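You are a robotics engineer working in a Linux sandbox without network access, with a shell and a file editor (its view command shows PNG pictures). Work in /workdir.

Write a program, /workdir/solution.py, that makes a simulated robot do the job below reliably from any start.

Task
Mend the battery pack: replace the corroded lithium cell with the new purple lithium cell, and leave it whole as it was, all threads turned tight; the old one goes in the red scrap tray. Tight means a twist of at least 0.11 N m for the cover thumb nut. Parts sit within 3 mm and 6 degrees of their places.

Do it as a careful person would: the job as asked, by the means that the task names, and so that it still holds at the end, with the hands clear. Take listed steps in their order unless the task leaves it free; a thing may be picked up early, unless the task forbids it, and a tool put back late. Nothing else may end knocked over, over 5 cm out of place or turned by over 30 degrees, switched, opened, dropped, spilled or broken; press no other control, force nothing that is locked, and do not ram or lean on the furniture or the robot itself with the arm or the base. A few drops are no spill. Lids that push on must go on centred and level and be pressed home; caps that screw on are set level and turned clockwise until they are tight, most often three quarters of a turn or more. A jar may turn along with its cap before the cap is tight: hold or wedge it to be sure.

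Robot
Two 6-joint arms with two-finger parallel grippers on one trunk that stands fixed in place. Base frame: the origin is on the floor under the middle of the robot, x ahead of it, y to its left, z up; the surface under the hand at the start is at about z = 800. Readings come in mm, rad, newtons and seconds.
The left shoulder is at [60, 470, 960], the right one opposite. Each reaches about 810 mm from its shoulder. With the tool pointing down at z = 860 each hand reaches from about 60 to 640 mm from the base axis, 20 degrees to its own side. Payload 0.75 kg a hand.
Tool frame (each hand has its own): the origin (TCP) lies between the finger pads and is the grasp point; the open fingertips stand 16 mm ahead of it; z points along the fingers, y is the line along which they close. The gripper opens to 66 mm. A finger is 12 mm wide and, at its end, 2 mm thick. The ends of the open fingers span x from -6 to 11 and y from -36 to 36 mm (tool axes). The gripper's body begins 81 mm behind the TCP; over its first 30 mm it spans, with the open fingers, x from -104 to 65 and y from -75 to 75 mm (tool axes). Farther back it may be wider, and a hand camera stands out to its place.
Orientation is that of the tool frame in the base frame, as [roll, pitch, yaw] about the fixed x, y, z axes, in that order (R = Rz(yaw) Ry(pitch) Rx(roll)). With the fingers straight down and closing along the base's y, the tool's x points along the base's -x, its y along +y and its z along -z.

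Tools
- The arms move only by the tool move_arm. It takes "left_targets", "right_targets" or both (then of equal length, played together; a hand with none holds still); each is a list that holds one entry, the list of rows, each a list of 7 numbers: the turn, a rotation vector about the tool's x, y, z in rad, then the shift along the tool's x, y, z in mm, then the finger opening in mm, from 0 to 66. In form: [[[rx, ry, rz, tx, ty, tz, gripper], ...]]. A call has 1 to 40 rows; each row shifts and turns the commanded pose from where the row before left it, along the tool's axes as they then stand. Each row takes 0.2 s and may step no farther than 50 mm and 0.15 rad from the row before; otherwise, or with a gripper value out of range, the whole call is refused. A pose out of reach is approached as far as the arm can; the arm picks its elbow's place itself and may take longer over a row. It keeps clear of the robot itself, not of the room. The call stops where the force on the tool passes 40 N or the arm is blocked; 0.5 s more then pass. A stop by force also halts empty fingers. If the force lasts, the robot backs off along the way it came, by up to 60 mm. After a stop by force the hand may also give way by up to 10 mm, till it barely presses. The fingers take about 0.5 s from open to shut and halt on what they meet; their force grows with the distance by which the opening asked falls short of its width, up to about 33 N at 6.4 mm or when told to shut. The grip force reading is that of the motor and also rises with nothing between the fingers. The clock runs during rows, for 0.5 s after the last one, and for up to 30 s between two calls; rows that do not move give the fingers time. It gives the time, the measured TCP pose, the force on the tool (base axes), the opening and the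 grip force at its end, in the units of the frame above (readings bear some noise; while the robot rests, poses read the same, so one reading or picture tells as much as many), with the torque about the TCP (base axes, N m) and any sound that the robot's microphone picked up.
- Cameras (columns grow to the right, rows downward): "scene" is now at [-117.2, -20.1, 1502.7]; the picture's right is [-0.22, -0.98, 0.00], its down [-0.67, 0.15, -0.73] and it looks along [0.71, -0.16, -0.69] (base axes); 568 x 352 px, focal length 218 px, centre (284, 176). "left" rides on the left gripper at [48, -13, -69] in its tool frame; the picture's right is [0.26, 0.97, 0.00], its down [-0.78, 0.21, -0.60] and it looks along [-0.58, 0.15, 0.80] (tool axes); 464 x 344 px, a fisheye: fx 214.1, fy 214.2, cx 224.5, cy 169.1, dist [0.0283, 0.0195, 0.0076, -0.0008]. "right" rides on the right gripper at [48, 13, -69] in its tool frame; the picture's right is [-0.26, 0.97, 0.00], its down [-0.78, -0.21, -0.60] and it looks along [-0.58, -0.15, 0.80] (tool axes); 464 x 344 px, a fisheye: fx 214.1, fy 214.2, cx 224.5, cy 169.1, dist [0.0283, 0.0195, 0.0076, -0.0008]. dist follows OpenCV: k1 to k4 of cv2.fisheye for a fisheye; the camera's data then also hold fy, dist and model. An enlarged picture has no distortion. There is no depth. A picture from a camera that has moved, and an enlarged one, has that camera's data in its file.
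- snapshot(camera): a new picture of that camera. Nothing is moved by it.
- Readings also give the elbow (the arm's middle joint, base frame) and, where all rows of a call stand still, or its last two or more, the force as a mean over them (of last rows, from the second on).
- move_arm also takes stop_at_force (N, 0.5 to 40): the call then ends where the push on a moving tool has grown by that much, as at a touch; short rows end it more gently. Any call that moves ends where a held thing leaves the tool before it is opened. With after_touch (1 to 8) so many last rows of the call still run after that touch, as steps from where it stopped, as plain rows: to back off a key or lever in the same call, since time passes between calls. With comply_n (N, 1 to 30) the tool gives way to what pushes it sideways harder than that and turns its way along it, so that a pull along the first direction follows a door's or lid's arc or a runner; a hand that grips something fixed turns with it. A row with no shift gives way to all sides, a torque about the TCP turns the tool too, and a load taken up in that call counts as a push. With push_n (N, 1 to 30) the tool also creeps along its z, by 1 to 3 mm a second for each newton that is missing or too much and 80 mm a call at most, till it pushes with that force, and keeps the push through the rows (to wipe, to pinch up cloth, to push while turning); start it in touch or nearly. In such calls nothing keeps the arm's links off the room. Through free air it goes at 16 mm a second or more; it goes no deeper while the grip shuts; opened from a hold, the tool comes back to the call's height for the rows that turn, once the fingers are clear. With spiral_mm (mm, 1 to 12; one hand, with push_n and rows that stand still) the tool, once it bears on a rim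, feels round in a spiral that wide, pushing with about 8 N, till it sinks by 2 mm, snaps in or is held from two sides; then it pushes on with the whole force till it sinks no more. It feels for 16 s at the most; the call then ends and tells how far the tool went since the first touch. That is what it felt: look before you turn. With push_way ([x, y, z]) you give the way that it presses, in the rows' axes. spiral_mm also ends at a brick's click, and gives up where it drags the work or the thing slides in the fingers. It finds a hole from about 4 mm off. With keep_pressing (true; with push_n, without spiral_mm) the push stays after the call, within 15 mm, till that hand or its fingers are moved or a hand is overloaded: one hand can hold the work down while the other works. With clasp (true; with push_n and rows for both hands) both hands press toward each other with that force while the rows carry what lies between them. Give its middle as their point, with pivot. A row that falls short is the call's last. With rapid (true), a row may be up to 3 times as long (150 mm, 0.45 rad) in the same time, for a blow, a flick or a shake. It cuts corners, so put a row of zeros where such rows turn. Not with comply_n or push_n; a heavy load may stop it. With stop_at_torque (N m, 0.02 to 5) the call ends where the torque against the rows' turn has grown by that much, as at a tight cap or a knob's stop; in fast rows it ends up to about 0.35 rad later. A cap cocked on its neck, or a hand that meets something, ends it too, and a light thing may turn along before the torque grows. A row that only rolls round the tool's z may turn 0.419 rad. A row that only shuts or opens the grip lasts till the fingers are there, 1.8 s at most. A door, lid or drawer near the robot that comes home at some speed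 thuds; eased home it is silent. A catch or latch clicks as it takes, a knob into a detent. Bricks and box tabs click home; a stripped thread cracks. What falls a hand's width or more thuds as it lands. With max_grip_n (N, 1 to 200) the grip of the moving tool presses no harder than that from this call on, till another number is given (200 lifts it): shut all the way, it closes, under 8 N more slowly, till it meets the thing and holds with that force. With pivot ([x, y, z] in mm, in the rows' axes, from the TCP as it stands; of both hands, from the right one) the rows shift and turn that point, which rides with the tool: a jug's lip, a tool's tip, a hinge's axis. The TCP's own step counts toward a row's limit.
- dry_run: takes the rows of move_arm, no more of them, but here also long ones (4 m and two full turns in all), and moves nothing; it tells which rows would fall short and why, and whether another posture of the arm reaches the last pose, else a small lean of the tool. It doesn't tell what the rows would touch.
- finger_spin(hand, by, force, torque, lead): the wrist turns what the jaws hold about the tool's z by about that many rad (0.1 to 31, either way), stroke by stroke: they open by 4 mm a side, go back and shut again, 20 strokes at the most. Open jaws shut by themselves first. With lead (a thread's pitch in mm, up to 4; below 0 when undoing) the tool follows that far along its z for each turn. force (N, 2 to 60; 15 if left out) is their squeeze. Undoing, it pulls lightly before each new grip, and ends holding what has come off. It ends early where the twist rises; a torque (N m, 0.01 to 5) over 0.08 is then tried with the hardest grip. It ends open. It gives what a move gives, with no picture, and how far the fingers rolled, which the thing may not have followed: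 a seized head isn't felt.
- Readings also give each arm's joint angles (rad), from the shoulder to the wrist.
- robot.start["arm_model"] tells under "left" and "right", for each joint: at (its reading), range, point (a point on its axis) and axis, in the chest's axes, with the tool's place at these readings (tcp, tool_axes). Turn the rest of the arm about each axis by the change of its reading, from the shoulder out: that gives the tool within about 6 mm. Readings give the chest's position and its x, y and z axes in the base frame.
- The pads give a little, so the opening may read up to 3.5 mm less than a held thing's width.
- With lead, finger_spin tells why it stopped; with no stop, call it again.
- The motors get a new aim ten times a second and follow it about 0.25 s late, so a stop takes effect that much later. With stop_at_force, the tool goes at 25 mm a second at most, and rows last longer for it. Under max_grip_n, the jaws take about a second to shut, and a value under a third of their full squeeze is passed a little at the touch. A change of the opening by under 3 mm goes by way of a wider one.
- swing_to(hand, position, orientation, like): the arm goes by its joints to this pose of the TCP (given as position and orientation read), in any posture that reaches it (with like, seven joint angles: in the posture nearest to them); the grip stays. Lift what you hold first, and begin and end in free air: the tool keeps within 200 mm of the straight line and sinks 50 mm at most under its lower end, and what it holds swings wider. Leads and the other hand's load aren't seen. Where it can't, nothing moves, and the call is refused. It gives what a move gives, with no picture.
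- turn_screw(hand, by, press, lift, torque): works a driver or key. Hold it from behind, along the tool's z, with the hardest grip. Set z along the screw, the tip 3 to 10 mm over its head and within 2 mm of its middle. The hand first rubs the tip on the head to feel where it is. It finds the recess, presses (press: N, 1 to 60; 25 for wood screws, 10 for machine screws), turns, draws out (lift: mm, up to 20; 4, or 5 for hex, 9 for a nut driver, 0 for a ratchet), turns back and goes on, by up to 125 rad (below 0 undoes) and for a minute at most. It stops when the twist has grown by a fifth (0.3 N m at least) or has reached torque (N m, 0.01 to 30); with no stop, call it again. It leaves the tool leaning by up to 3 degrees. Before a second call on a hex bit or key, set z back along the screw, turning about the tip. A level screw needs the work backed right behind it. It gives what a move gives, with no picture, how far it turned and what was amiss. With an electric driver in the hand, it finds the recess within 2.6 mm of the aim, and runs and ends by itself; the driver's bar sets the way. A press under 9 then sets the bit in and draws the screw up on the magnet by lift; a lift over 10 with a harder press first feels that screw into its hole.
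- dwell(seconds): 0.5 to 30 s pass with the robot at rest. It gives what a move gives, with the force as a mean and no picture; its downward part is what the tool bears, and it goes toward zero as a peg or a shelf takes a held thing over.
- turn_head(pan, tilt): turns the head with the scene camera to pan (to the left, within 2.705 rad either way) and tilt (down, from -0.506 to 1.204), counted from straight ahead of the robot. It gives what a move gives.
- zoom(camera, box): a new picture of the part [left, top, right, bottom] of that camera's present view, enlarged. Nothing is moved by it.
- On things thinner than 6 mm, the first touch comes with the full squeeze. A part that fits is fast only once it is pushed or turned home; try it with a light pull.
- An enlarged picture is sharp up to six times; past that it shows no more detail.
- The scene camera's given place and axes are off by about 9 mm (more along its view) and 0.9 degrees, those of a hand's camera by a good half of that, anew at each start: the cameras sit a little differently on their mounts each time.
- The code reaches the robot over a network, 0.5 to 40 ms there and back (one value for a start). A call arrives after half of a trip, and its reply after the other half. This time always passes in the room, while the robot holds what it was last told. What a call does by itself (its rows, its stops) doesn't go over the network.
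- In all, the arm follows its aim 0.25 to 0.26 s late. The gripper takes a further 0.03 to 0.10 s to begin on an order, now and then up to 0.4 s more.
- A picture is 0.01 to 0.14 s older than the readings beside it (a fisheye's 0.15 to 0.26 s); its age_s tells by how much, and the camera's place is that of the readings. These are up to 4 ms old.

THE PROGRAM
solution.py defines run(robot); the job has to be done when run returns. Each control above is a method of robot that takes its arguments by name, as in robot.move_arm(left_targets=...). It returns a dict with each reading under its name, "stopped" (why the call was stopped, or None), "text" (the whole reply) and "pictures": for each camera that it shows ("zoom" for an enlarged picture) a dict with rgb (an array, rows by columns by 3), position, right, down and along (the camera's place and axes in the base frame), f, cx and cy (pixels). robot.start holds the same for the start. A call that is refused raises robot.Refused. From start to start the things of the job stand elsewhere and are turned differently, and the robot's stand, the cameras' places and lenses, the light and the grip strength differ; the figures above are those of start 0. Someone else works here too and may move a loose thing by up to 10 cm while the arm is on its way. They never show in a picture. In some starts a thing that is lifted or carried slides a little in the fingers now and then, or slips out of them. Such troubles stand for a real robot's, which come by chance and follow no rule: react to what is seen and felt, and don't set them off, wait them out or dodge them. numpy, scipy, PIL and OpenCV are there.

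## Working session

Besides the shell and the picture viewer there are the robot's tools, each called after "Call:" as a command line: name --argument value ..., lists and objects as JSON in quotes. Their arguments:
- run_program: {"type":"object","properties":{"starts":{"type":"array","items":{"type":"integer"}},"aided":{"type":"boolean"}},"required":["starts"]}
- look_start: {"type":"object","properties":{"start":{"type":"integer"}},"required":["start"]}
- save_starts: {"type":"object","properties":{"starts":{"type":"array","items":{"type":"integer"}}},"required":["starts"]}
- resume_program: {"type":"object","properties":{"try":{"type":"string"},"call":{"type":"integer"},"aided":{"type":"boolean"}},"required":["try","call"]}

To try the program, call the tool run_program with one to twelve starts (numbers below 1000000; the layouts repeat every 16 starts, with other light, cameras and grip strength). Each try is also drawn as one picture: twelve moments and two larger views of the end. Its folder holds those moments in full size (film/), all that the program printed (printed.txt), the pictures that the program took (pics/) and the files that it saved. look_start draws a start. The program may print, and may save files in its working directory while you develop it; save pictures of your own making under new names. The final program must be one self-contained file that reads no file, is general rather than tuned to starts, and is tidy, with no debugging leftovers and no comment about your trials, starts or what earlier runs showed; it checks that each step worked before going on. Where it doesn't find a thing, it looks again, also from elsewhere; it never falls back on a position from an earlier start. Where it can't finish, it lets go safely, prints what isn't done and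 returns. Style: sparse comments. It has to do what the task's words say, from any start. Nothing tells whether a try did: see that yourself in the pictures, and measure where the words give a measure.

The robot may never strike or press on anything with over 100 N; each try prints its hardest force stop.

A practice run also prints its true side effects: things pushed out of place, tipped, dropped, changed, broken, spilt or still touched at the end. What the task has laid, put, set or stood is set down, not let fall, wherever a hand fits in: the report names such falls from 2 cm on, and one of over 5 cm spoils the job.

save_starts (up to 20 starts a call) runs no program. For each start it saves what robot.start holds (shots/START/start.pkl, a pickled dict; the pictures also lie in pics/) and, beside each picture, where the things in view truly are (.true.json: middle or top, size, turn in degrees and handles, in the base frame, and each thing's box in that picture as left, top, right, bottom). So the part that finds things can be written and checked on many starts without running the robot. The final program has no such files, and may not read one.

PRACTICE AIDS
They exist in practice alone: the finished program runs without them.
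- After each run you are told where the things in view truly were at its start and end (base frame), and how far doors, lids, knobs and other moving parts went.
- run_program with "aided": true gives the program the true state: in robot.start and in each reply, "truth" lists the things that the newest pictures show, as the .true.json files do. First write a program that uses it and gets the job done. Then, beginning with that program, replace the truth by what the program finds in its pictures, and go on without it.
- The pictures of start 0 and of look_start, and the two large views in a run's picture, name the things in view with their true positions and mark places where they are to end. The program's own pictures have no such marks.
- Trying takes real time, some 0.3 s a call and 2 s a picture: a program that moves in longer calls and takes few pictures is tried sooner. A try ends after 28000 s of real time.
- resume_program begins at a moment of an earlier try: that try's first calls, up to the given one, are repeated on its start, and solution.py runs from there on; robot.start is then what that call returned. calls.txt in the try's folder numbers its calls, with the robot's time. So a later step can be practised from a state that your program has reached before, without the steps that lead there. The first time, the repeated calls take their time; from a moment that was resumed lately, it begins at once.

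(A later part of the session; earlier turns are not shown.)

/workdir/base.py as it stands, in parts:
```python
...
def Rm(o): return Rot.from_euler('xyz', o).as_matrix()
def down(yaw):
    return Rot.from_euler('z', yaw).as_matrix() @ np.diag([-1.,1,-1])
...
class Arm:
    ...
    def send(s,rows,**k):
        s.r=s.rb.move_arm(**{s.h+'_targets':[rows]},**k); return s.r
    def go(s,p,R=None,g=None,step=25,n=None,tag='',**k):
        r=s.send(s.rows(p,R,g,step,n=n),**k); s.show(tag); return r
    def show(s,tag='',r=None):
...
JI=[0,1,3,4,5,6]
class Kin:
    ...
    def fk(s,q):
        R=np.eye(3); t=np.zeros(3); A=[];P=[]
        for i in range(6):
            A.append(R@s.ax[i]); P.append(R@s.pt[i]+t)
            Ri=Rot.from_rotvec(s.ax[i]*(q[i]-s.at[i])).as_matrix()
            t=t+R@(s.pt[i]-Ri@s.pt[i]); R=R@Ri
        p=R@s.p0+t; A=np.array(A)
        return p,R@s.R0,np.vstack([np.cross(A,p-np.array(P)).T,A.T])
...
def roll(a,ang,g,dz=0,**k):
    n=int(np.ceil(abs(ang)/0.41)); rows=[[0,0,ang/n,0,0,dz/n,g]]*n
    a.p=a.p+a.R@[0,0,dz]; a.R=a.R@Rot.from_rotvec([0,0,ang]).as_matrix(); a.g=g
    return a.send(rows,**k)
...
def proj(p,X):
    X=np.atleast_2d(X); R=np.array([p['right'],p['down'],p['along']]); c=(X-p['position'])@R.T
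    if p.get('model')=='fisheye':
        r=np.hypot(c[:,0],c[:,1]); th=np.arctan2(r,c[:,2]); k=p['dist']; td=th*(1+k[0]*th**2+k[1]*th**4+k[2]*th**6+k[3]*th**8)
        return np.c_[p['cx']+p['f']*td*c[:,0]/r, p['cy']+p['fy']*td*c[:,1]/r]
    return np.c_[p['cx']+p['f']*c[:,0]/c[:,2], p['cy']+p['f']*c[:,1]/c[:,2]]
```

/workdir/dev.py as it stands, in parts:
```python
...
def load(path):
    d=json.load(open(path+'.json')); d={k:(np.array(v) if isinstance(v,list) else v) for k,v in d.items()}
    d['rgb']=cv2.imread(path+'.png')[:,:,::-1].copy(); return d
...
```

View /workdir/pics/a.png

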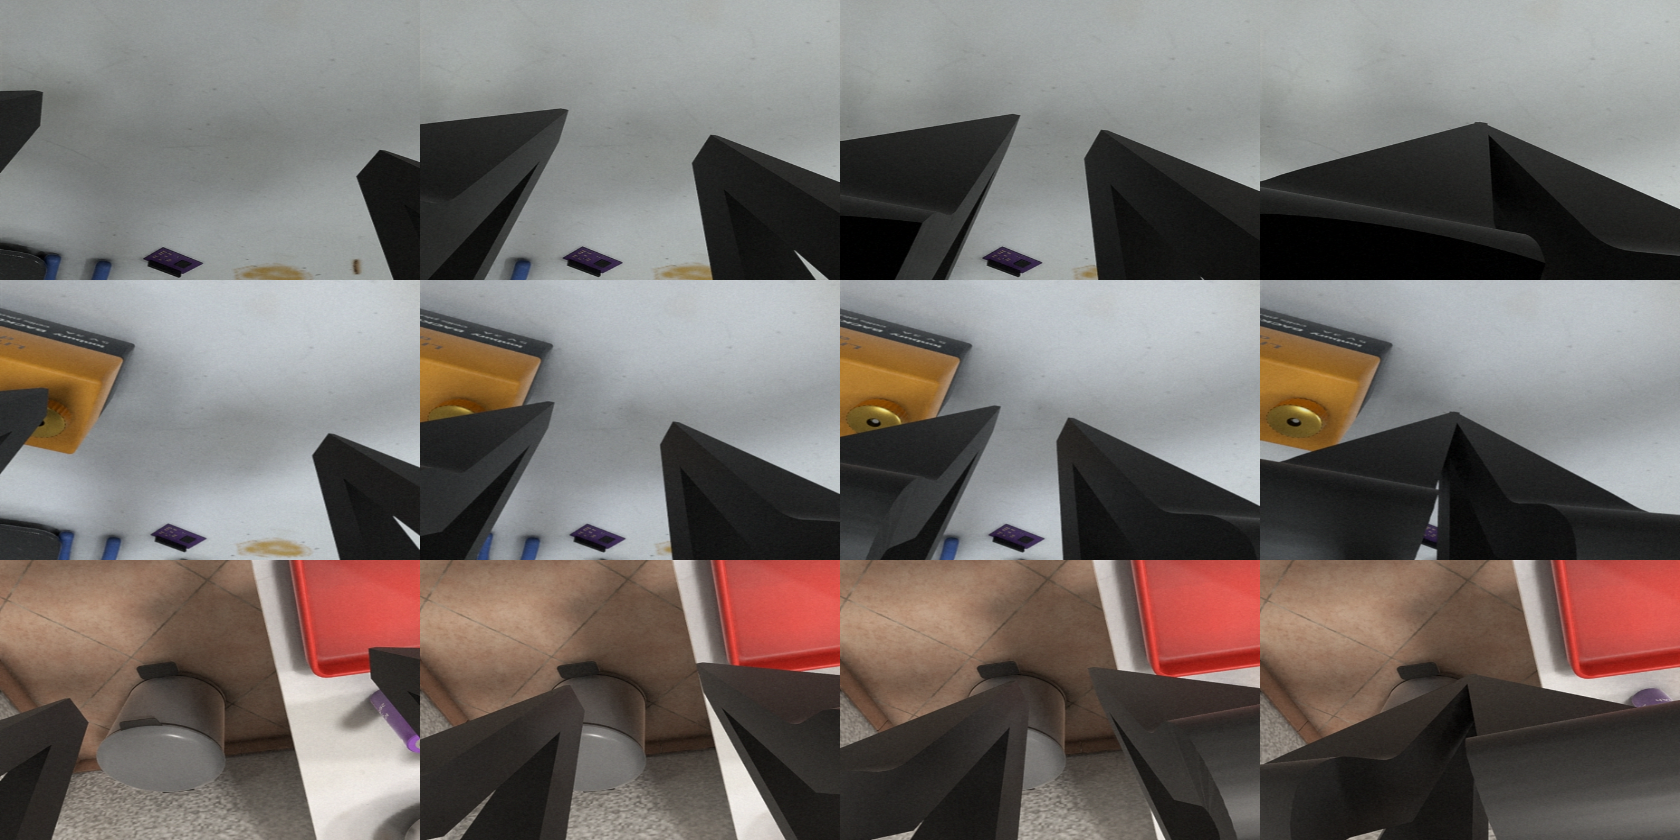

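```bash
cd /workdir; cat > fit0.py <<'E'
from dev import *
from scipy.optimize import least_squares
from scipy.ndimage import map_coordinates, gaussian_filter
def cproj(p,c):
    if p.get('model')=='fisheye':
        r=np.hypot(c[:,0],c[:,1])+1e-9; th=np.arctan2(r,c[:,2]); k=p['dist']; td=th*(1+k[0]*th**2+k[1]*th**4+k[2]*th**6+k[3]*th**8)
        return np.c_[p['cx']+p['f']*td*c[:,0]/r, p['cy']+p['fy']*td*c[:,1]/r]
    return np.c_[p['cx']+p['f']*c[:,0]/c[:,2], p['cy']+p['f']*c[:,1]/c[:,2]]
def sil(cam,lo,hi,rad,step=3):
    P=[];T=[];N=[];K=[]
    lo=np.array(lo,float);hi=np.array(hi,float)
    for ax in range(3):
        b,c=[(1,2),(0,2),(0,1)][ax]
        for sb in (-1,1):
            for sc in (-1,1):
                e=np.zeros(3); e[b]=(hi[b] if sb>0 else lo[b]); e[c]=(hi[c] if sc>0 else lo[c])
                vb=sb*(cam[b]-e[b])>0; vc=sc*(cam[c]-e[c])>0
                if vb==vc: continue
                e[b]-=sb*rad; e[c]-=sc*rad
                t=np.eye(3)[ax]; d=cam-e; d[ax]=0; n=np.cross(t,d); n/=np.linalg.norm(n)
                if n[b]*sb+n[c]*sc<0: n=-n
                for s in np.arange(lo[ax]+4,hi[ax]-3.9,step):
                    x=e+n*rad; x[ax]=s; P.append(x);T.append(t);N.append(n);K.append(c==2 and sc<0)
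    return np.array(P),np.array(T),np.array(N),np.array(K)
def fit(p,R,t,L=122,W=46,rad=1.0,ranges=(22,14,8,4,2.5,2.5),off=0):
    im=p['rgb'].astype(float); F=gaussian_filter(im[...,0]-im[...,2],0.6); V=gaussian_filter(im.mean(2),0.6)
    H,Wd=F.shape
    for k,rg in enumerate(ranges):
        P,T,N,K=sil(t,[-L/2,-W/2,842],[L/2,W/2,889],rad)
        uv=cproj(p,(P-t)@R)+off; tt=cproj(p,(P+T*0.5-t)@R)+off-uv; tt/=np.linalg.norm(tt,axis=1)[:,None]
        n=np.c_[tt[:,1],-tt[:,0]]; n*=np.sign(((cproj(p,(P+N*0.5-t)@R)+off-uv)*n).sum(1))[:,None]
        s=np.arange(-rg-2,rg+2.01,0.25); q=uv[:,None]+s[None,:,None]*n[:,None]
        f=map_coordinates(F,[q[...,1],q[...,0]],order=1); v=map_coordinates(V,[q[...,1],q[...,0]],order=1)
        g=(f[:,:-16]-f[:,16:]); g=np.where(f[:,16:]<25,g,0)
        i=g.argmax(1); ar=np.arange(len(i))
        ok=(g[ar,i]>35)&((v[ar,i+16]>75)|K)&(q[...,0].min(1)>0)&(q[...,0].max(1)<Wd)&(q[...,1].min(1)>0)&(q[...,1].max(1)<H)
        dg=-np.gradient(f,axis=1); w=np.array([np.clip(dg[a,i[a]+2:i[a]+17],0,None)**2 for a in ar])
        ss=np.array([s[i[a]+2:i[a]+17] for a in ar]); d=(w*ss).sum(1)/(w.sum(1)+1e-9)
        m=uv+d[:,None]*n
        def res(x):
            r=((cproj(p,(P[ok]-t-x[3:])@(R@Rot.from_rotvec(x[:3]).as_matrix()))+off-m[ok])*n[ok]).sum(1)
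            return np.r_[r,x[:3]*(60 if k<2 else 3),x[3:]*(0.3 if k<2 else 0.01)]
        o=least_squares(res,np.zeros(6),loss='cauchy',f_scale=max(0.3,rg/6),x_scale=[.01]*3+[1]*3)
        R=R@Rot.from_rotvec(o.x[:3]).as_matrix(); t=t+o.x[3:]
    r=o.fun[:-6]
    return R,t,(np.abs(r)<0.6).sum(),np.median(np.abs(r)),m[ok],uv
if __name__=='__main__':
  import sys
  for s in map(int,sys.argv[1:]):
    D=pickle.load(open(f'runs/006_start{s}/cal.pkl','rb')); h=D['h']
    T={t['name']:t for t in D['start']['truth']}['battery case']
    Rc=Rot.from_euler('z',T['yaw'],degrees=True).as_matrix(); c=np.array([*T['centre'][:2],0])
    out=[];ims=[]
    for d in D['data'][5:]:
        p=d['f']; R0=Rot.from_matrix(np.array([p['right'],p['down'],p['along']]).T).as_matrix(); t0=p['position']
        R,t,n,med,m,uv=fit(p,Rc.T@R0,Rc.T@(t0-c))
        R=Rc@R; t=Rc@t+c
        Rt=Rot.from_euler('xyz',d['r'][h+'_orientation']).as_matrix(); pt=np.array(d['r'][h+'_position'])
        dR=R@R0.T; rv=Rot.from_matrix(dR).as_rotvec()
        dp=t+dR@(pt-t0)-pt
        print(d['tag'],'q7 %.2f'%d['r'][h+'_joint angles'][6],n,'%.2f'%med,'rot(base)',np.degrees(rv),'dTCP',dp,'| tool',np.degrees(Rt.T@rv),Rt.T@dp)
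        out.append((d,R,t,n,med))
        im=p['rgb'].copy()
        for x in m: cv2.circle(im,tuple(np.round(x).astype(int)),1,(0,255,0),-1)
        ims.append(im)
    pickle.dump(out,open(f'fit{s}.pkl','wb'))
    cv2.imwrite('pics/a.png',np.vstack([np.hstack(ims[i*4:i*4+4]) for i in range(2)])[:,:,::-1])
E
python3 fit0.py 0
```

```text
roll q7 -2.79 104 0.16 rot(base) [-0.34  1.22  3.3 ] dTCP [-5.87  6.46 -4.14] | tool [-0.95 -0.83 -3.3 ] [-8.44 -2.24  4.14]
roll-1 q7 -2.00 103 0.26 rot(base) [-0.07  1.2   3.22] dTCP [-6.96  1.66 -3.84] | tool [ 0.19 -1.18 -3.22] [-6.43 -3.13  3.84]
roll-1 q7 -1.20 99 0.08 rot(base) [0.09 2.29 3.27] dTCP [-3.52 -2.79 -4.34] | tool [ 2.   -1.12 -3.27] [-4.23 -1.54  4.32]
roll-1 q7 -0.40 127 0.08 rot(base) [-0.07  0.55  3.33] dTCP [-1.54 -3.96 -4.35] | tool [ 0.55  0.07 -3.33] [-3.47 -2.46  4.34]
roll-1 q7 0.40 94 0.20 rot(base) [-1.19  3.46  2.99] dTCP [ 6.63 -0.28 -3.52] | tool [ 2.76  2.41 -2.99] [-5.88  3.07  3.53]
roll-1 q7 1.20 125 0.15 rot(base) [-1.41  3.82  2.98] dTCP [ 8.51  5.57 -4.43] | tool [ 0.31  4.07 -2.98] [-9.69  3.04  4.45]
roll-1 q7 2.00 93 0.06 rot(base) [-0.96  1.32  3.29] dTCP [ 2.37  8.44 -4.28] | tool [-0.71  1.47 -3.29] [-8.53  1.95  4.31]
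roll-1 q7 2.80 121 0.08 rot(base) [-0.47  0.3   3.24] dTCP [-3.95  8.47 -4.28] | tool [-0.41  0.35 -3.24] [-9.29  1.24  4.24]
roll1 q7 2.00 94 0.06 rot(base) [-0.9   0.97  3.25] dTCP [ 1.81  8.42 -4.51] | tool [-0.44  1.25 -3.25] [-8.28  2.37  4.51]
roll1 q7 1.20 124 0.15 rot(base) [-1.62  3.72  2.94] dTCP [ 8.41  5.66 -4.43] | tool [ 0.52  4.02 -2.94] [-9.65  3.1   4.43]
roll1 q7 0.41 95 0.14 rot(base) [-0.74  2.94  3.14] dTCP [ 5.68 -0.88 -3.15] | tool [ 2.09  2.21 -3.14] [-5.39  2.01  3.16]
roll1 q7 -0.40 127 0.07 rot(base) [-0.08  0.66  3.32] dTCP [-1.35 -3.92 -4.45] | tool [ 0.66  0.09 -3.32] [-3.46 -2.29  4.45]
roll1 q7 -1.20 98 0.09 rot(base) [0.   2.75 3.28] dTCP [-2.83 -2.53 -4.51] | tool [ 2.35 -1.43 -3.27] [-3.64 -1.09  4.51]
roll1 q7 -1.99 112 0.22 rot(base) [0.17 1.51 3.15] dTCP [-6.55  1.4  -3.97] | tool [ 0.51 -1.44 -3.15] [-6.07 -2.85  3.96]
roll1 q7 -2.80 103 0.11 rot(base) [-0.28  1.22  3.3 ] dTCP [-5.76  6.32 -4.24] | tool [-0.89 -0.88 -3.3 ] [-8.28 -2.14  4.23]
tilt q7 0.96 97 0.26 rot(base) [-0.19  1.51  3.36] dTCP [ 5.95  2.82 -4.28] | tool [ 0.19  2.14 -3.  ] [-5.93  1.93  4.77]
tilt q7 0.93 99 0.24 rot(base) [0.29 2.36 3.65] dTCP [ 6.48  0.85 -5.17] | tool [-0.26  2.42 -3.62] [-6.51  0.75  5.14]
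tilt q7 0.84 106 0.22 rot(base) [-1.33  4.13  2.92] dTCP [ 7.91  1.92 -4.61] | tool [ 1.33  3.53 -3.61] [-7.95  2.69  4.13]
tilt q7 0.92 102 0.22 rot(base) [-1.43  3.71  2.9 ] dTCP [ 8.05  3.85 -4.48] | tool [ 1.43  3.71 -2.9 ] [-8.04  3.86  4.5 ]
tilt q7 0.86 124 0.10 rot(base) [-0.5   2.2   2.93] dTCP [ 4.8   2.62 -4.76] | tool [ 1.07  2.2  -2.78] [-5.62  2.64  3.74]
tilt q7 0.92 96 0.19 rot(base) [-1.63  4.15  2.82] dTCP [ 8.5   4.21 -4.67] | tool [ 1.71  4.18 -2.72] [-8.55  4.2   4.58]
tilt q7 1.02 123 0.18 rot(base) [-0.96  1.53  3.39] dTCP [ 6.48  2.58 -4.02] | tool [ 0.31  1.57 -3.49] [-5.6   2.53  5.19]
tilt q7 0.93 95 0.22 rot(base) [-1.48  3.91  2.89] dTCP [ 8.6   4.16 -4.39] | tool [ 1.45  3.91 -2.9 ] [-8.59  4.13  4.44]
shift q7 1.01 107 0.09 rot(base) [-0.21  1.75  3.53] dTCP [ 4.82  1.94 -3.9 ] | tool [ 0.22  1.8  -3.5 ] [-4.83  1.9   3.91]
shift q7 0.93 98 0.18 rot(base) [-1.68  4.11  2.83] dTCP [ 8.81  4.5  -4.48] | tool [ 1.65  4.11 -2.83] [-8.81  4.46  4.52]
shift q7 0.86 105 0.25 rot(base) [-0.58  3.81  3.26] dTCP [ 7.84  2.14 -4.72] | tool [ 0.59  3.84 -3.21] [-7.87  2.07  4.68]
shift q7 0.92 98 0.21 rot(base) [0.04 2.75 3.55] dTCP [ 7.12  1.04 -4.67] | tool [-0.05  2.74 -3.56] [-7.1   1.07  4.69]
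shift q7 0.92 129 0.15 rot(base) [-2.05  4.61  2.69] dTCP [12.33  6.45 -4.47] | tool [ 2.06  4.61 -2.69] [-12.31   6.46   4.49]
shift q7 0.92 101 0.24 rot(base) [-1.93  4.1   2.71] dTCP [ 8.9   4.81 -4.34] | tool [ 1.92  4.09 -2.73] [-8.87  4.83  4.36]
shift q7 0.92 107 0.15 rot(base) [-0.52  1.14  3.3 ] dTCP [ 4.41  2.07 -3.88] | tool [ 0.49  1.12 -3.31] [-4.38  2.1   3.91]
shift q7 0.92 103 0.19 rot(base) [-0.08  2.16  3.51] dTCP [ 6.3   1.44 -4.72] | tool [ 0.11  2.2  -3.48] [-6.33  1.39  4.69]
```

```bash
cd /workdir; for s in 4 12 14; do python3 fit0.py $s > /dev/null; done; cat > ba0.py <<'E'
from fit0 import *
from base import Kin,JI
import sys
def edges(p,R,t,L,W,rad,zb,rg=2.5):
    im=p['rgb'].astype(float); F=gaussian_filter(im[...,0]-im[...,2],0.6); V=gaussian_filter(im.mean(2),0.6)
    H,Wd=F.shape
    P,T,N,K=sil(t,[-L/2,-W/2,zb],[L/2,W/2,889],rad)
    uv=cproj(p,(P-t)@R); tt=cproj(p,(P+T*0.5-t)@R)-uv; tt/=np.linalg.norm(tt,axis=1)[:,None]
    n=np.c_[tt[:,1],-tt[:,0]]; n*=np.sign(((cproj(p,(P+N*0.5-t)@R)-uv)*n).sum(1))[:,None]
    s=np.arange(-rg-2,rg+2.01,0.25); q=uv[:,None]+s[None,:,None]*n[:,None]
    f=map_coordinates(F,[q[...,1],q[...,0]],order=1); v=map_coordinates(V,[q[...,1],q[...,0]],order=1)
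    g=(f[:,:-16]-f[:,16:]); g=np.where(f[:,16:]<25,g,0)
    i=g.argmax(1); ar=np.arange(len(i))
    ok=(g[ar,i]>35)&((v[ar,i+16]>75)|K)&(q[...,0].min(1)>0)&(q[...,0].max(1)<Wd)&(q[...,1].min(1)>0)&(q[...,1].max(1)<H)
    dg=-np.gradient(f,axis=1); w=np.array([np.clip(dg[a,i[a]+2:i[a]+17],0,None)**2 for a in ar])
    ss=np.array([s[i[a]+2:i[a]+17] for a in ar]); d=(w*ss).sum(1)/(w.sum(1)+1e-9)
    m=uv+d[:,None]*n
    inner=P-N*rad
    return dict(I=inner[ok],N=N[ok],m=m[ok],n=n[ok],K=K[ok],T=T[ok])
for s in map(int,sys.argv[1:]):
    D=pickle.load(open(f'runs/006_start{s}/cal.pkl','rb')); h=D['h']; kin=Kin(D['start'],h)
    T={t['name']:t for t in D['start']['truth']}['battery case']
    Rc=Rot.from_euler('z',T['yaw'],degrees=True).as_matrix(); c=np.array([*T['centre'][:2],0])
    out=[o for o in pickle.load(open(f'fit{s}.pkl','rb')) if o[3]>50]
    V=[]
    for d,R,t,n,med in out:
        p=d['f']; E=edges(p,Rc.T@R,Rc.T@(t-c),122,46,1.0,842)
        Rt=Rot.from_euler('xyz',d['r'][h+'_orientation']).as_matrix(); pt=np.array(d['r'][h+'_position'])
        R0=Rot.from_matrix(np.array([p['right'],p['down'],p['along']]).T).as_matrix(); t0=p['position']
        q=np.array(d['r'][h+'_joint angles'])[JI]
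        V.append(dict(E=E,p=p,R0=R0,t0=t0,Rt=Rt,pt=pt,q=q,fk=kin.fk(q),tag=d['tag']))
    def cam(v,x,e=np.zeros(6)):
        p1,R1,_=kin.fk(v['q']+x[:6]); p0,R0,_=v['fk']; dR=R1@R0.T
        Rt=dR@v['Rt']; pt=v['pt']+p1-p0
        Rt=Rot.from_rotvec(e[:3]).as_matrix()@Rt; pt=pt+e[3:]
        return Rt@Rot.from_rotvec(x[6:9]).as_matrix()@v['Rt'].T@v['R0'], pt+Rt@(v['Rt'].T@(v['t0']-v['pt'])+x[9:12])
    def r1(v,x,e=np.zeros(6)):
        R,t=cam(v,x,e); E=v['E']
        P=E['I']+E['N']*(1+x[16])
        P=P+np.sign(E['I']-[0,0,865])*(1-np.abs(E['T']))*(np.array([x[17]/2,x[18]/2,0])-x[16])
        P[:,2]+=E['K']*x[19]
        P=P@(Rot.from_euler('z',x[15]).as_matrix()@Rc).T+c+x[12:15]
        return ((cproj(v['p'],(P-t)@R)+x[20]-E['m'])*E['n']).sum(1)
    sig=np.r_[[.02,.02,.02,.06,.06,.08],[.01]*3,[5]*3,[.4,.4,.3],.006,1,.5,.5,.5,1]
    f=lambda x: np.r_[np.concatenate([r1(v,x) for v in V]),x/sig*0.5]
    o=least_squares(f,np.zeros(21),x_scale=sig,loss='soft_l1',f_scale=1)
    o=least_squares(f,o.x,x_scale=sig,loss='cauchy',f_scale=0.4); x=o.x
    print(s,h,'med',np.median(np.abs(o.fun)),'joff',np.degrees(x[:6]),'camrot',np.degrees(x[6:9]),'campos',x[9:12],'case',x[12:16],'rad,dL,dW,dzb,px',x[16:])
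    for v in V[::2]:
        oo=least_squares(lambda e: np.r_[r1(v,x,e),e[:3]*300,e[3:]*0.5],np.zeros(6),x_scale=[.01]*3+[1]*3,loss='cauchy',f_scale=0.4)
        if s==0: print('   ',v['tag'],'%.2f %.2f'%(np.median(np.abs(r1(v,x))),np.median(np.abs(oo.fun))),np.degrees(oo.x[:3]),oo.x[3:])
E
python3 ba0.py 0 4 12 14
```

```text
0 left med 0.21801552804980912 joff [-0.18 -0.6   0.65  1.36  0.74  2.8 ] camrot [0.5  0.7  0.11] campos [-6.65 -1.54  7.42] case [-5.09  0.03  0.17 -0.  ] rad,dL,dW,dzb,px [ 2.24  0.61 -0.04 -2.64 -2.03]
    roll 0.15 0.12 [ 0.03  0.03 -0.08] [-0.14  0.07 -0.19]
    roll-1 0.13 0.06 [-0.54 -0.    0.01] [-0.08  0.92 -0.27]
    roll-1 0.34 0.17 [-0.04  0.26 -0.01] [ 0.57 -0.31  0.03]
    roll-1 0.12 0.08 [0.02 0.   0.01] [ 0.07  0.12 -0.1 ]
    roll1 0.15 0.08 [ 0.03  0.   -0.02] [ 0.06  0.18 -0.24]
    roll1 0.16 0.16 [-0.04  0.24 -0.04] [ 0.44 -0.03  0.03]
    roll1 0.12 0.07 [-0.57 -0.    0.01] [-0.03  1.05 -0.4 ]
    roll1 0.14 0.15 [ 0.02  0.04 -0.04] [-0.08  0.01 -0.27]
    tilt 0.21 0.14 [-0.01 -0.01  0.01] [-0.01 -0.06 -0.33]
    tilt 0.26 0.16 [-0.01  0.05 -0.  ] [-0.2  -0.02  0.11]
    tilt 0.22 0.25 [-0.04  2.06 -0.11] [ 3.21 -0.01 -0.43]
    tilt 0.22 0.18 [-0.    0.04  0.04] [-0.05  0.14  0.17]
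    shift 0.23 0.20 [-0.    0.06  0.07] [-0.11  0.09  0.11]
    shift 0.18 0.14 [-0.01  0.07  0.02] [ 0.12 -0.04  0.18]
    shift 0.16 0.24 [-0.06  1.61 -0.18] [ 2.78 -0.01 -0.05]
    shift 0.34 0.10 [-0.   -0.02  0.04] [ 0.28  0.01 -0.09]
4 right med 0.15596103588812604 joff [ 0.19  0.18 -0.04 -0.74 -0.05 -1.77] camrot [-0.24 -0.66 -0.27] campos [-2.88  0.19 -5.23] case [-0.04 -2.19  0.15  0.  ] rad,dL,dW,dzb,px [ 1.69  0.08 -0.08 -2.39  2.01]
12 left med 0.18047994848131096 joff [-1.4  -0.31  0.38  2.58  1.11 -0.63] camrot [ 0.27 -0.08 -0.09] campos [ 5.39  1.65 -7.49] case [-4.33  0.   -0.13  0.01] rad,dL,dW,dzb,px [ 1.74 -0.01 -0.31 -3.32  0.12]
14 right med 0.2121891352829015 joff [-1.8   0.21 -1.22  2.41  2.78 -2.76] camrot [-0.5  -0.19 -0.12] campos [ 2.7  -2.34  3.3 ] case [ 0.02 -5.64  6.2   0.01] rad,dL,dW,dzb,px [ 1.76 -2.24 -1.07 -1.12  0.42]
```

```bash
cd /workdir; cat > tab2.py <<'E'
import json,pickle,sys,numpy as np
def layout(s):
    T={}
    for c in ['scene','left','right']:
        for t in json.load(open(f'shots/{s}/pics/000_{c}.true.json'))['things']:
            if 'centre' in t: T[t['name']]=t
    return T
if __name__=='__main__':
  for s in range(16):
    T=layout(s); c=np.array(T['battery case']['centre'][:2]); y=np.radians(T['battery case']['yaw']); u=np.array([np.cos(y),np.sin(y)])*47
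    pts=dict(n1=c-u,c=c,n2=c+u,cell=np.array(T['purple lithium cell']['centre'][:2]))
    if 'red scrap tray' in T: pts['tray']=np.array(T['red scrap tray']['centre'][:2])
    print(s,c,' '.join(f"{k} {np.linalg.norm(p-[60,470]):.0f}/{np.linalg.norm(p-[60,-470]):.0f}" for k,p in pts.items()), ' cell-case %.0f'%np.linalg.norm(pts['cell']-c), T.get('steel parts dish',{}).get('centre'))
E
python3 tab2.py
```

```text
0 [356.  79.] n1 452/664 c 490/624 n2 530/585 cell 615/472 tray 720/480  cell-case 164 [570.0, -100.0, 821.0]
1 [414.  64.] n1 492/652 c 539/641 n2 586/633 cell 682/621 tray 639/535  cell-case 143 None
2 [417. 147.] n1 479/760 c 481/713 n2 489/666 cell 578/645 tray 639/535  cell-case 108 [670.0, 0.0, 821.0]
3 [480. 101.] n1 519/737 c 559/709 n2 600/683 cell 650/618 tray 608/496  cell-case 123 [620.0, -50.0, 821.0]
4 [419. -77.] n1 620/572 c 654/532 n2 690/494 cell 724/441 tray 682/394  cell-case 103 [570.0, -100.0, 821.0]
5 [410.  46.] n1 538/670 c 550/624 n2 566/577 cell 749/472 tray 617/460  cell-case 227 [570.0, -100.0, 821.0]
6 [291.  28.] n1 454/588 c 499/549 n2 544/511 cell 670/485 tray 629/424  cell-case 173 [570.0, -100.0, 821.0]
7 [289.  10.] n1 469/571 c 514/532 n2 559/494 cell 661/552 tray 781/430  cell-case 172 [570.0, -200.0, 821.0]
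8 [369.  48.] n1 498/649 c 523/603 n2 551/557 cell 571/668 tray 682/394  cell-case 94 [570.0, -100.0, 821.0]
9 [318.  51.] n1 445/607 c 492/581 n2 539/559 cell 605/537 tray 688/441  cell-case 113 [570.0, -100.0, 821.0]
10 [ 444. -121.] n1 665/551 c 705/519 n2 745/489 cell 617/466 tray 714/353  cell-case 124 [570.0, -200.0, 821.0]
11 [300. 198.] n1 323/751 c 363/710 n2 404/670 cell 446/585  cell-case 126 None
12 [322. 161.] n1 374/728 c 405/683 n2 439/639 cell 533/646 tray 621/457  cell-case 128 [570.0, -100.0, 821.0]
13 [447. 150.] n1 455/743 c 502/731 n2 549/722 cell 686/600 tray 621/522  cell-case 215 [620.0, -100.0, 821.0]
14 [429.  -8.] n1 566/628 c 604/591 n2 643/556 cell 657/449 tray 752/471  cell-case 142 [620.0, -150.0, 821.0]
15 [362. -10.] n1 524/554 c 567/550 n2 611/551 cell 708/530 tray 686/446  cell-case 142 [570.0, -150.0, 821.0]
```

```bash
cd /workdir; sed -i 's/r=s.send(s.rows(p,R,g,step,n=n),\*\*k); s.show(tag); return r/r=s.send(s.rows(p,R,g,step,n=n),**k); return r/' base.py
cat base.py - > solution.py <<'E'
def run(robot):
    T={t['name']:t for t in robot.start['truth']}
    c=np.array(T['battery case']['centre']); yaw=np.radians(T['battery case']['yaw'])
    h='left' if c[1]>0 else 'right'; o='right' if h=='left' else 'left'; sg=1 if h=='left' else -1
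    a=Arm(robot,h); a.k=Kin(robot.start,h)
    b=Arm(robot,o); b.go([250,-sg*380,1050])
    data=[]
    Rc=Rot.from_euler('z',yaw).as_matrix()
    X=np.array([[x,y,z] for x in(-61,61) for y in (-23,23) for z in (800,889)])@Rc.T+[c[0],c[1],0]
    f0=robot.start['pictures'][h]; R0=Rm(robot.start[h+'_orientation']); p0=np.array(robot.start[h+'_position'])
    def shot(tag,X=X,m=18):
        a.send([[0,0,0,0,0,0,a.g]]); r=a.r
        R=Rm(r[h+'_orientation']); p=np.array(r[h+'_position'])
        uv=proj(f0,(X-p)@R@R0.T+p0); lo=uv.min(0)-m; hi=uv.max(0)+m
        box=[int(max(0,lo[0])),int(max(0,lo[1])),int(min(464,hi[0])),int(min(344,hi[1]))]
        z=robot.zoom(camera=h,box=box)['pictures']['zoom']
        data.append(dict(tag=tag,r={k:v for k,v in r.items() if k not in('pictures','truth')},z=z,box=box,cmd=(a.p.copy(),a.R.copy())))
    sh=np.array([60,470*sg,0]); 
    for k,(d,z,g) in enumerate(((0,975,50),(35,945,30))):
        P=np.array([c[0],c[1],z]); u=P-sh; u[2]=0; P=P-u/np.linalg.norm(u)*d
        a.go(P,down(0),g)
        q7=a.r[h+'_joint angles'][6]
        roll(a,(q7+2.7) if h=='left' else (2.7-q7),g)
        shot('roll')
        for i in range(6):
            roll(a,-0.9,g); shot('roll')
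        a.go(P,down(0.5*sg))
    for rv in ([.25,0,0],[-.25,0,0],[0,.25,0],[0,-.25,0]):
        a.go(P+[0,0,10],Rot.from_rotvec(rv).as_matrix()@down(0),66); shot('tilt')
    a.go(P+[-40,0,0],down(0))
    shot('corner',X[[0,1]],10); shot('corner',X[[6,7]],10)
    pickle.dump(dict(h=h,data=data,start={k:v for k,v in robot.start.items()}),open('cal.pkl','wb'))
E
```

```text
(no output)
```

Call:
run_program --starts '[0,12,10,9]' --aided true

```text
start 0: the program ran to its end; ended at 53 s after 64 calls; force stops 0; side effects: none; picture: runs/007_start0/film.png
truly, at the start (base frame, mm): battery case middle [356.0, 79.0, 849.0], turned -86.0 degrees; purple lithium cell middle [330.0, -83.0, 832.0], turned 130.0 degrees; orange battery cover middle [356.0, 79.0, 865.0], turned -86.0 degrees; cover thumb nut middle [353.0, 125.0, 894.0], turned -86.0 degrees; cover thumb nut middle [360.0, 32.0, 894.0], turned -86.0 degrees; red scrap tray top [421.0, -153.0, 804.0], turned -9.0 degrees; red scrap tray middle [421.0, -153.0, 812.0], turned -9.0 degrees; steel parts dish middle [570.0, -100.0, 821.0], turned -90.0 degrees; parts scale tare button middle [524.0, 75.0, 819.0], slid to -0.0 (shut 0.0, open 2.0); purple spare board middle [495.0, 295.0, 804.0], turned -113.0 degrees; parts scale middle [610.0, 130.0, 809.0], turned -90.0 degrees; pliers middle [581.0, 229.0, 807.0], turned 2.0 degrees; silver rechargeable cell middle [540.0, 330.0, 807.0], turned 169.0 degrees; blue rechargeable cell middle [570.0, 330.0, 807.0], turned 174.0 degrees
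truly, at the end (base frame, mm): battery case middle [356.0, 79.0, 849.0], turned -86.0 degrees; purple lithium cell middle [330.0, -83.0, 832.0], turned 130.0 degrees; orange battery cover middle [356.0, 79.0, 865.0], turned -86.0 degrees; cover thumb nut middle [353.0, 125.0, 894.0], turned -86.0 degrees; cover thumb nut middle [360.0, 32.0, 894.0], turned -86.0 degrees; red scrap tray top [421.0, -153.0, 804.0], turned -9.0 degrees; parts scale tare button middle [524.0, 75.0, 819.0], slid to -0.0 (shut 0.0, open 2.0); purple spare board middle [495.0, 295.0, 804.0], turned -113.0 degrees; red scrap tray middle [421.0, -153.0, 812.0], turned -9.0 degrees; pliers middle [581.0, 229.0, 807.0], turned 2.0 degrees; parts scale middle [610.0, 130.0, 809.0], turned -90.0 degrees; silver rechargeable cell middle [540.0, 330.0, 807.0], turned 169.0 degrees; steel parts dish middle [570.0, -100.0, 821.0], turned -90.0 degrees; blue rechargeable cell middle [570.0, 330.0, 807.0], turned 174.0 degrees; green rechargeable cell middle [600.0, 330.0, 807.0], turned 180.0 degrees; flux pen middle [604.0, 387.0, 807.0], turned -97.0 degrees
truly, parts that move: parts scale tare button slides from 0 (shut) to 2 (open) mm: -0 at the start, -0 to -0 on the way, -0 at the end

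start 12: the program ran to its end; ended at 52 s after 64 calls; force stops 0; side effects: none; picture: runs/007_start12/film.png
truly, at the start (base frame, mm): battery case middle [322.0, 161.0, 849.0], turned -95.0 degrees; purple lithium cell middle [413.0, 71.0, 832.0], turned 27.0 degrees; orange battery cover middle [322.0, 161.0, 865.0], turned -95.0 degrees; cover thumb nut middle [326.0, 208.0, 894.0], turned -95.0 degrees; cover thumb nut middle [318.0, 114.0, 894.0], turned -95.0 degrees; red scrap tray top [319.0, -94.0, 804.0], turned 25.0 degrees; red scrap tray middle [319.0, -94.0, 812.0], turned 25.0 degrees; purple spare board middle [495.0, 295.0, 804.0], turned -113.0 degrees; silver rechargeable cell middle [540.0, 330.0, 807.0], turned 169.0 degrees; blue rechargeable cell middle [570.0, 330.0, 807.0], turned 174.0 degrees; parts scale tare button middle [524.0, 75.0, 819.0], slid to -0.0 (shut 0.0, open 2.0); pliers middle [581.0, 229.0, 807.0], turned 2.0 degrees; green rechargeable cell middle [600.0, 330.0, 807.0], turned 180.0 degrees; circuit board with a cold joint middle [550.0, 470.0, 806.0], turned -84.0 degrees; flux pen middle [604.0, 387.0, 807.0], turned -97.0 degrees; steel parts dish middle [570.0, -100.0, 821.0], turned -90.0 degrees
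truly, at the end (base frame, mm): battery case middle [322.0, 161.0, 849.0], turned -95.0 degrees; purple lithium cell middle [413.0, 71.0, 832.0], turned 27.0 degrees; orange battery cover middle [322.0, 161.0, 865.0], turned -95.0 degrees; cover thumb nut middle [326.0, 208.0, 894.0], turned -95.0 degrees; cover thumb nut middle [318.0, 114.0, 894.0], turned -95.0 degrees; red scrap tray top [319.0, -94.0, 804.0], turned 25.0 degrees; purple spare board middle [495.0, 295.0, 804.0], turned -113.0 degrees; red scrap tray middle [319.0, -94.0, 812.0], turned 25.0 degrees; silver rechargeable cell middle [540.0, 330.0, 807.0], turned 169.0 degrees; pliers middle [581.0, 229.0, 807.0], turned 2.0 degrees; blue rechargeable cell middle [570.0, 330.0, 807.0], turned 174.0 degrees; parts scale middle [610.0, 130.0, 809.0], turned -90.0 degrees; green rechargeable cell middle [600.0, 330.0, 807.0], turned 180.0 degrees; circuit board with a cold joint middle [550.0, 470.0, 806.0], turned -84.0 degrees; flux pen middle [604.0, 387.0, 807.0], turned -97.0 degrees; steel parts dish middle [570.0, -100.0, 821.0], turned -90.0 degrees
truly, parts that move: parts scale tare button slides from 0 (shut) to 2 (open) mm: -0 at the start, -0 to -0 on the way, -0 at the end

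start 10: the program ran to its end; ended at 51 s after 64 calls; force stops 0; side effects: none; picture: runs/007_start10/film.png
truly, at the start (base frame, mm): battery case middle [444.0, -121.0, 849.0], turned -89.0 degrees; purple lithium cell middle [325.0, -87.0, 832.0], turned -143.0 degrees; orange battery cover middle [444.0, -121.0, 865.0], turned -89.0 degrees; cover thumb nut middle [443.0, -74.0, 894.0], turned -89.0 degrees; red scrap tray top [293.0, -205.0, 804.0], turned 88.0 degrees; red scrap tray middle [293.0, -205.0, 812.0], turned 88.0 degrees; parts scale tare button middle [524.0, -25.0, 819.0], slid to -0.0 (shut 0.0, open 2.0); purple spare board middle [495.0, 195.0, 804.0], turned -113.0 degrees; steel parts dish middle [570.0, -200.0, 821.0], turned -90.0 degrees; pliers middle [581.0, 129.0, 807.0], turned 2.0 degrees; silver rechargeable cell middle [540.0, 230.0, 807.0], turned 169.0 degrees; parts scale middle [610.0, 30.0, 809.0], turned -90.0 degrees; blue rechargeable cell middle [570.0, 230.0, 807.0], turned 174.0 degrees; green rechargeable cell middle [600.0, 230.0, 807.0], turned 180.0 degrees
truly, at the end (base frame, mm): battery case middle [444.0, -121.0, 849.0], turned -89.0 degrees; purple lithium cell middle [325.0, -87.0, 832.0], turned -143.0 degrees; orange battery cover middle [444.0, -121.0, 865.0], turned -89.0 degrees; cover thumb nut middle [443.0, -74.0, 894.0], turned -89.0 degrees; cover thumb nut middle [446.0, -168.0, 894.0], turned -89.0 degrees; red scrap tray top [293.0, -205.0, 804.0], turned 88.0 degrees; parts scale tare button middle [524.0, -25.0, 819.0], slid to -0.0 (shut 0.0, open 2.0); steel parts dish middle [570.0, -200.0, 821.0], turned -90.0 degrees; parts scale middle [610.0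, 30.0, 809.0], turned -90.0 degrees; red scrap tray middle [293.0, -205.0, 812.0], turned 88.0 degrees; pliers middle [581.0, 129.0, 807.0], turned 2.0 degrees; purple spare board middle [495.0, 195.0, 804.0], turned -113.0 degrees; sponge middle [740.0, -240.0, 816.0]; lid middle [810.0, -110.0, 859.0], turned 0.0 degrees; clear spares box middle [810.0, -110.0, 830.0], turned 0.0 degrees; silver rechargeable cell middle [540.0, 230.0, 807.0], turned 169.0 degrees
truly, parts that move: parts scale tare button slides from 0 (shut) to 2 (open) mm: -0 at the start, -0 to -0 on the way, -0 at the end

start 9: the program ran to its end; ended at 51 s after 64 calls; force stops 0; side effects: none; picture: runs/007_start9/film.png
truly, at the start (base frame, mm): battery case middle [318.0, 51.0, 849.0], turned -57.0 degrees; purple lithium cell middle [383.0, -41.0, 832.0], turned 142.0 degrees; orange battery cover middle [318.0, 51.0, 865.0], turned -57.0 degrees; cover thumb nut middle [292.0, 91.0, 894.0], turned -57.0 degrees; cover thumb nut middle [343.0, 12.0, 894.0], turned -57.0 degrees; red scrap tray top [362.0, -148.0, 804.0], turned 91.0 degrees; red scrap tray middle [362.0, -148.0, 812.0], turned 91.0 degrees; steel parts dish middle [570.0, -100.0, 821.0], turned -90.0 degrees; purple spare board middle [495.0, 295.0, 804.0], turned -113.0 degrees; pliers middle [581.0, 229.0, 807.0], turned 2.0 degrees; silver rechargeable cell middle [540.0, 330.0, 807.0], turned 169.0 degrees; parts scale middle [610.0, 130.0, 809.0], turned -90.0 degrees; blue rechargeable cell middle [570.0, 330.0, 807.0], turned 174.0 degrees; green rechargeable cell middle [600.0, 330.0, 807.0], turned 180.0 degrees; flux pen middle [604.0, 387.0, 807.0], turned -97.0 degrees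; circuit board with a cold joint middle [550.0, 470.0, 806.0], turned -84.0 degrees
truly, at the end (base frame, mm): battery case middle [318.0, 51.0, 849.0], turned -57.0 degrees; purple lithium cell middle [383.0, -41.0, 832.0], turned 142.0 degrees; orange battery cover middle [318.0, 51.0, 865.0], turned -57.0 degrees; cover thumb nut middle [292.0, 91.0, 894.0], turned -57.0 degrees; cover thumb nut middle [343.0, 12.0, 894.0], turned -57.0 degrees; red scrap tray top [362.0, -148.0, 804.0], turned 91.0 degrees; red scrap tray middle [362.0, -148.0, 812.0], turned 91.0 degrees; purple spare board middle [495.0, 295.0, 804.0], turned -113.0 degrees; pliers middle [581.0, 229.0, 807.0], turned 2.0 degrees; parts scale middle [610.0, 130.0, 809.0], turned -90.0 degrees; steel parts dish middle [570.0, -100.0, 821.0], turned -90.0 degrees; silver rechargeable cell middle [540.0, 330.0, 807.0], turned 169.0 degrees; blue rechargeable cell middle [570.0, 330.0, 807.0], turned 174.0 degrees; green rechargeable cell middle [600.0, 330.0, 807.0], turned 180.0 degrees
truly, parts that move: parts scale tare button slides from 0 (shut) to 2 (open) mm: -0 at the start, -0 to -0 on the way, -0 at the end
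```

```bash
cd /workdir; python3 - <<'E'
import pickle,cv2,numpy as np
D=pickle.load(open(f'runs/007_start0/cal.pkl','rb'))
ims=[D['data'][i]['z']['rgb'] for i in (0,2,4,8,10,14,18,19)]
print([(d['box'],d['z']['f']) for d in D['data']][:8])
cv2.imwrite('pics/a.png',np.vstack([np.hstack(ims[:4]),np.hstack(ims[4:])])[:,:,::-1])
E
```

```text
[([123, 21, 325, 159], 389.3), ([121, 8, 318, 174], 388.0), ([164, 0, 271, 181], 439.8), ([133, 0, 324, 177], 393.8), ([125, 28, 325, 154], 400.4), ([134, 0, 299, 183], 420.6), ([155, 0, 308, 185], 420.9), ([129, 0, 382, 152], 273.2)]
```

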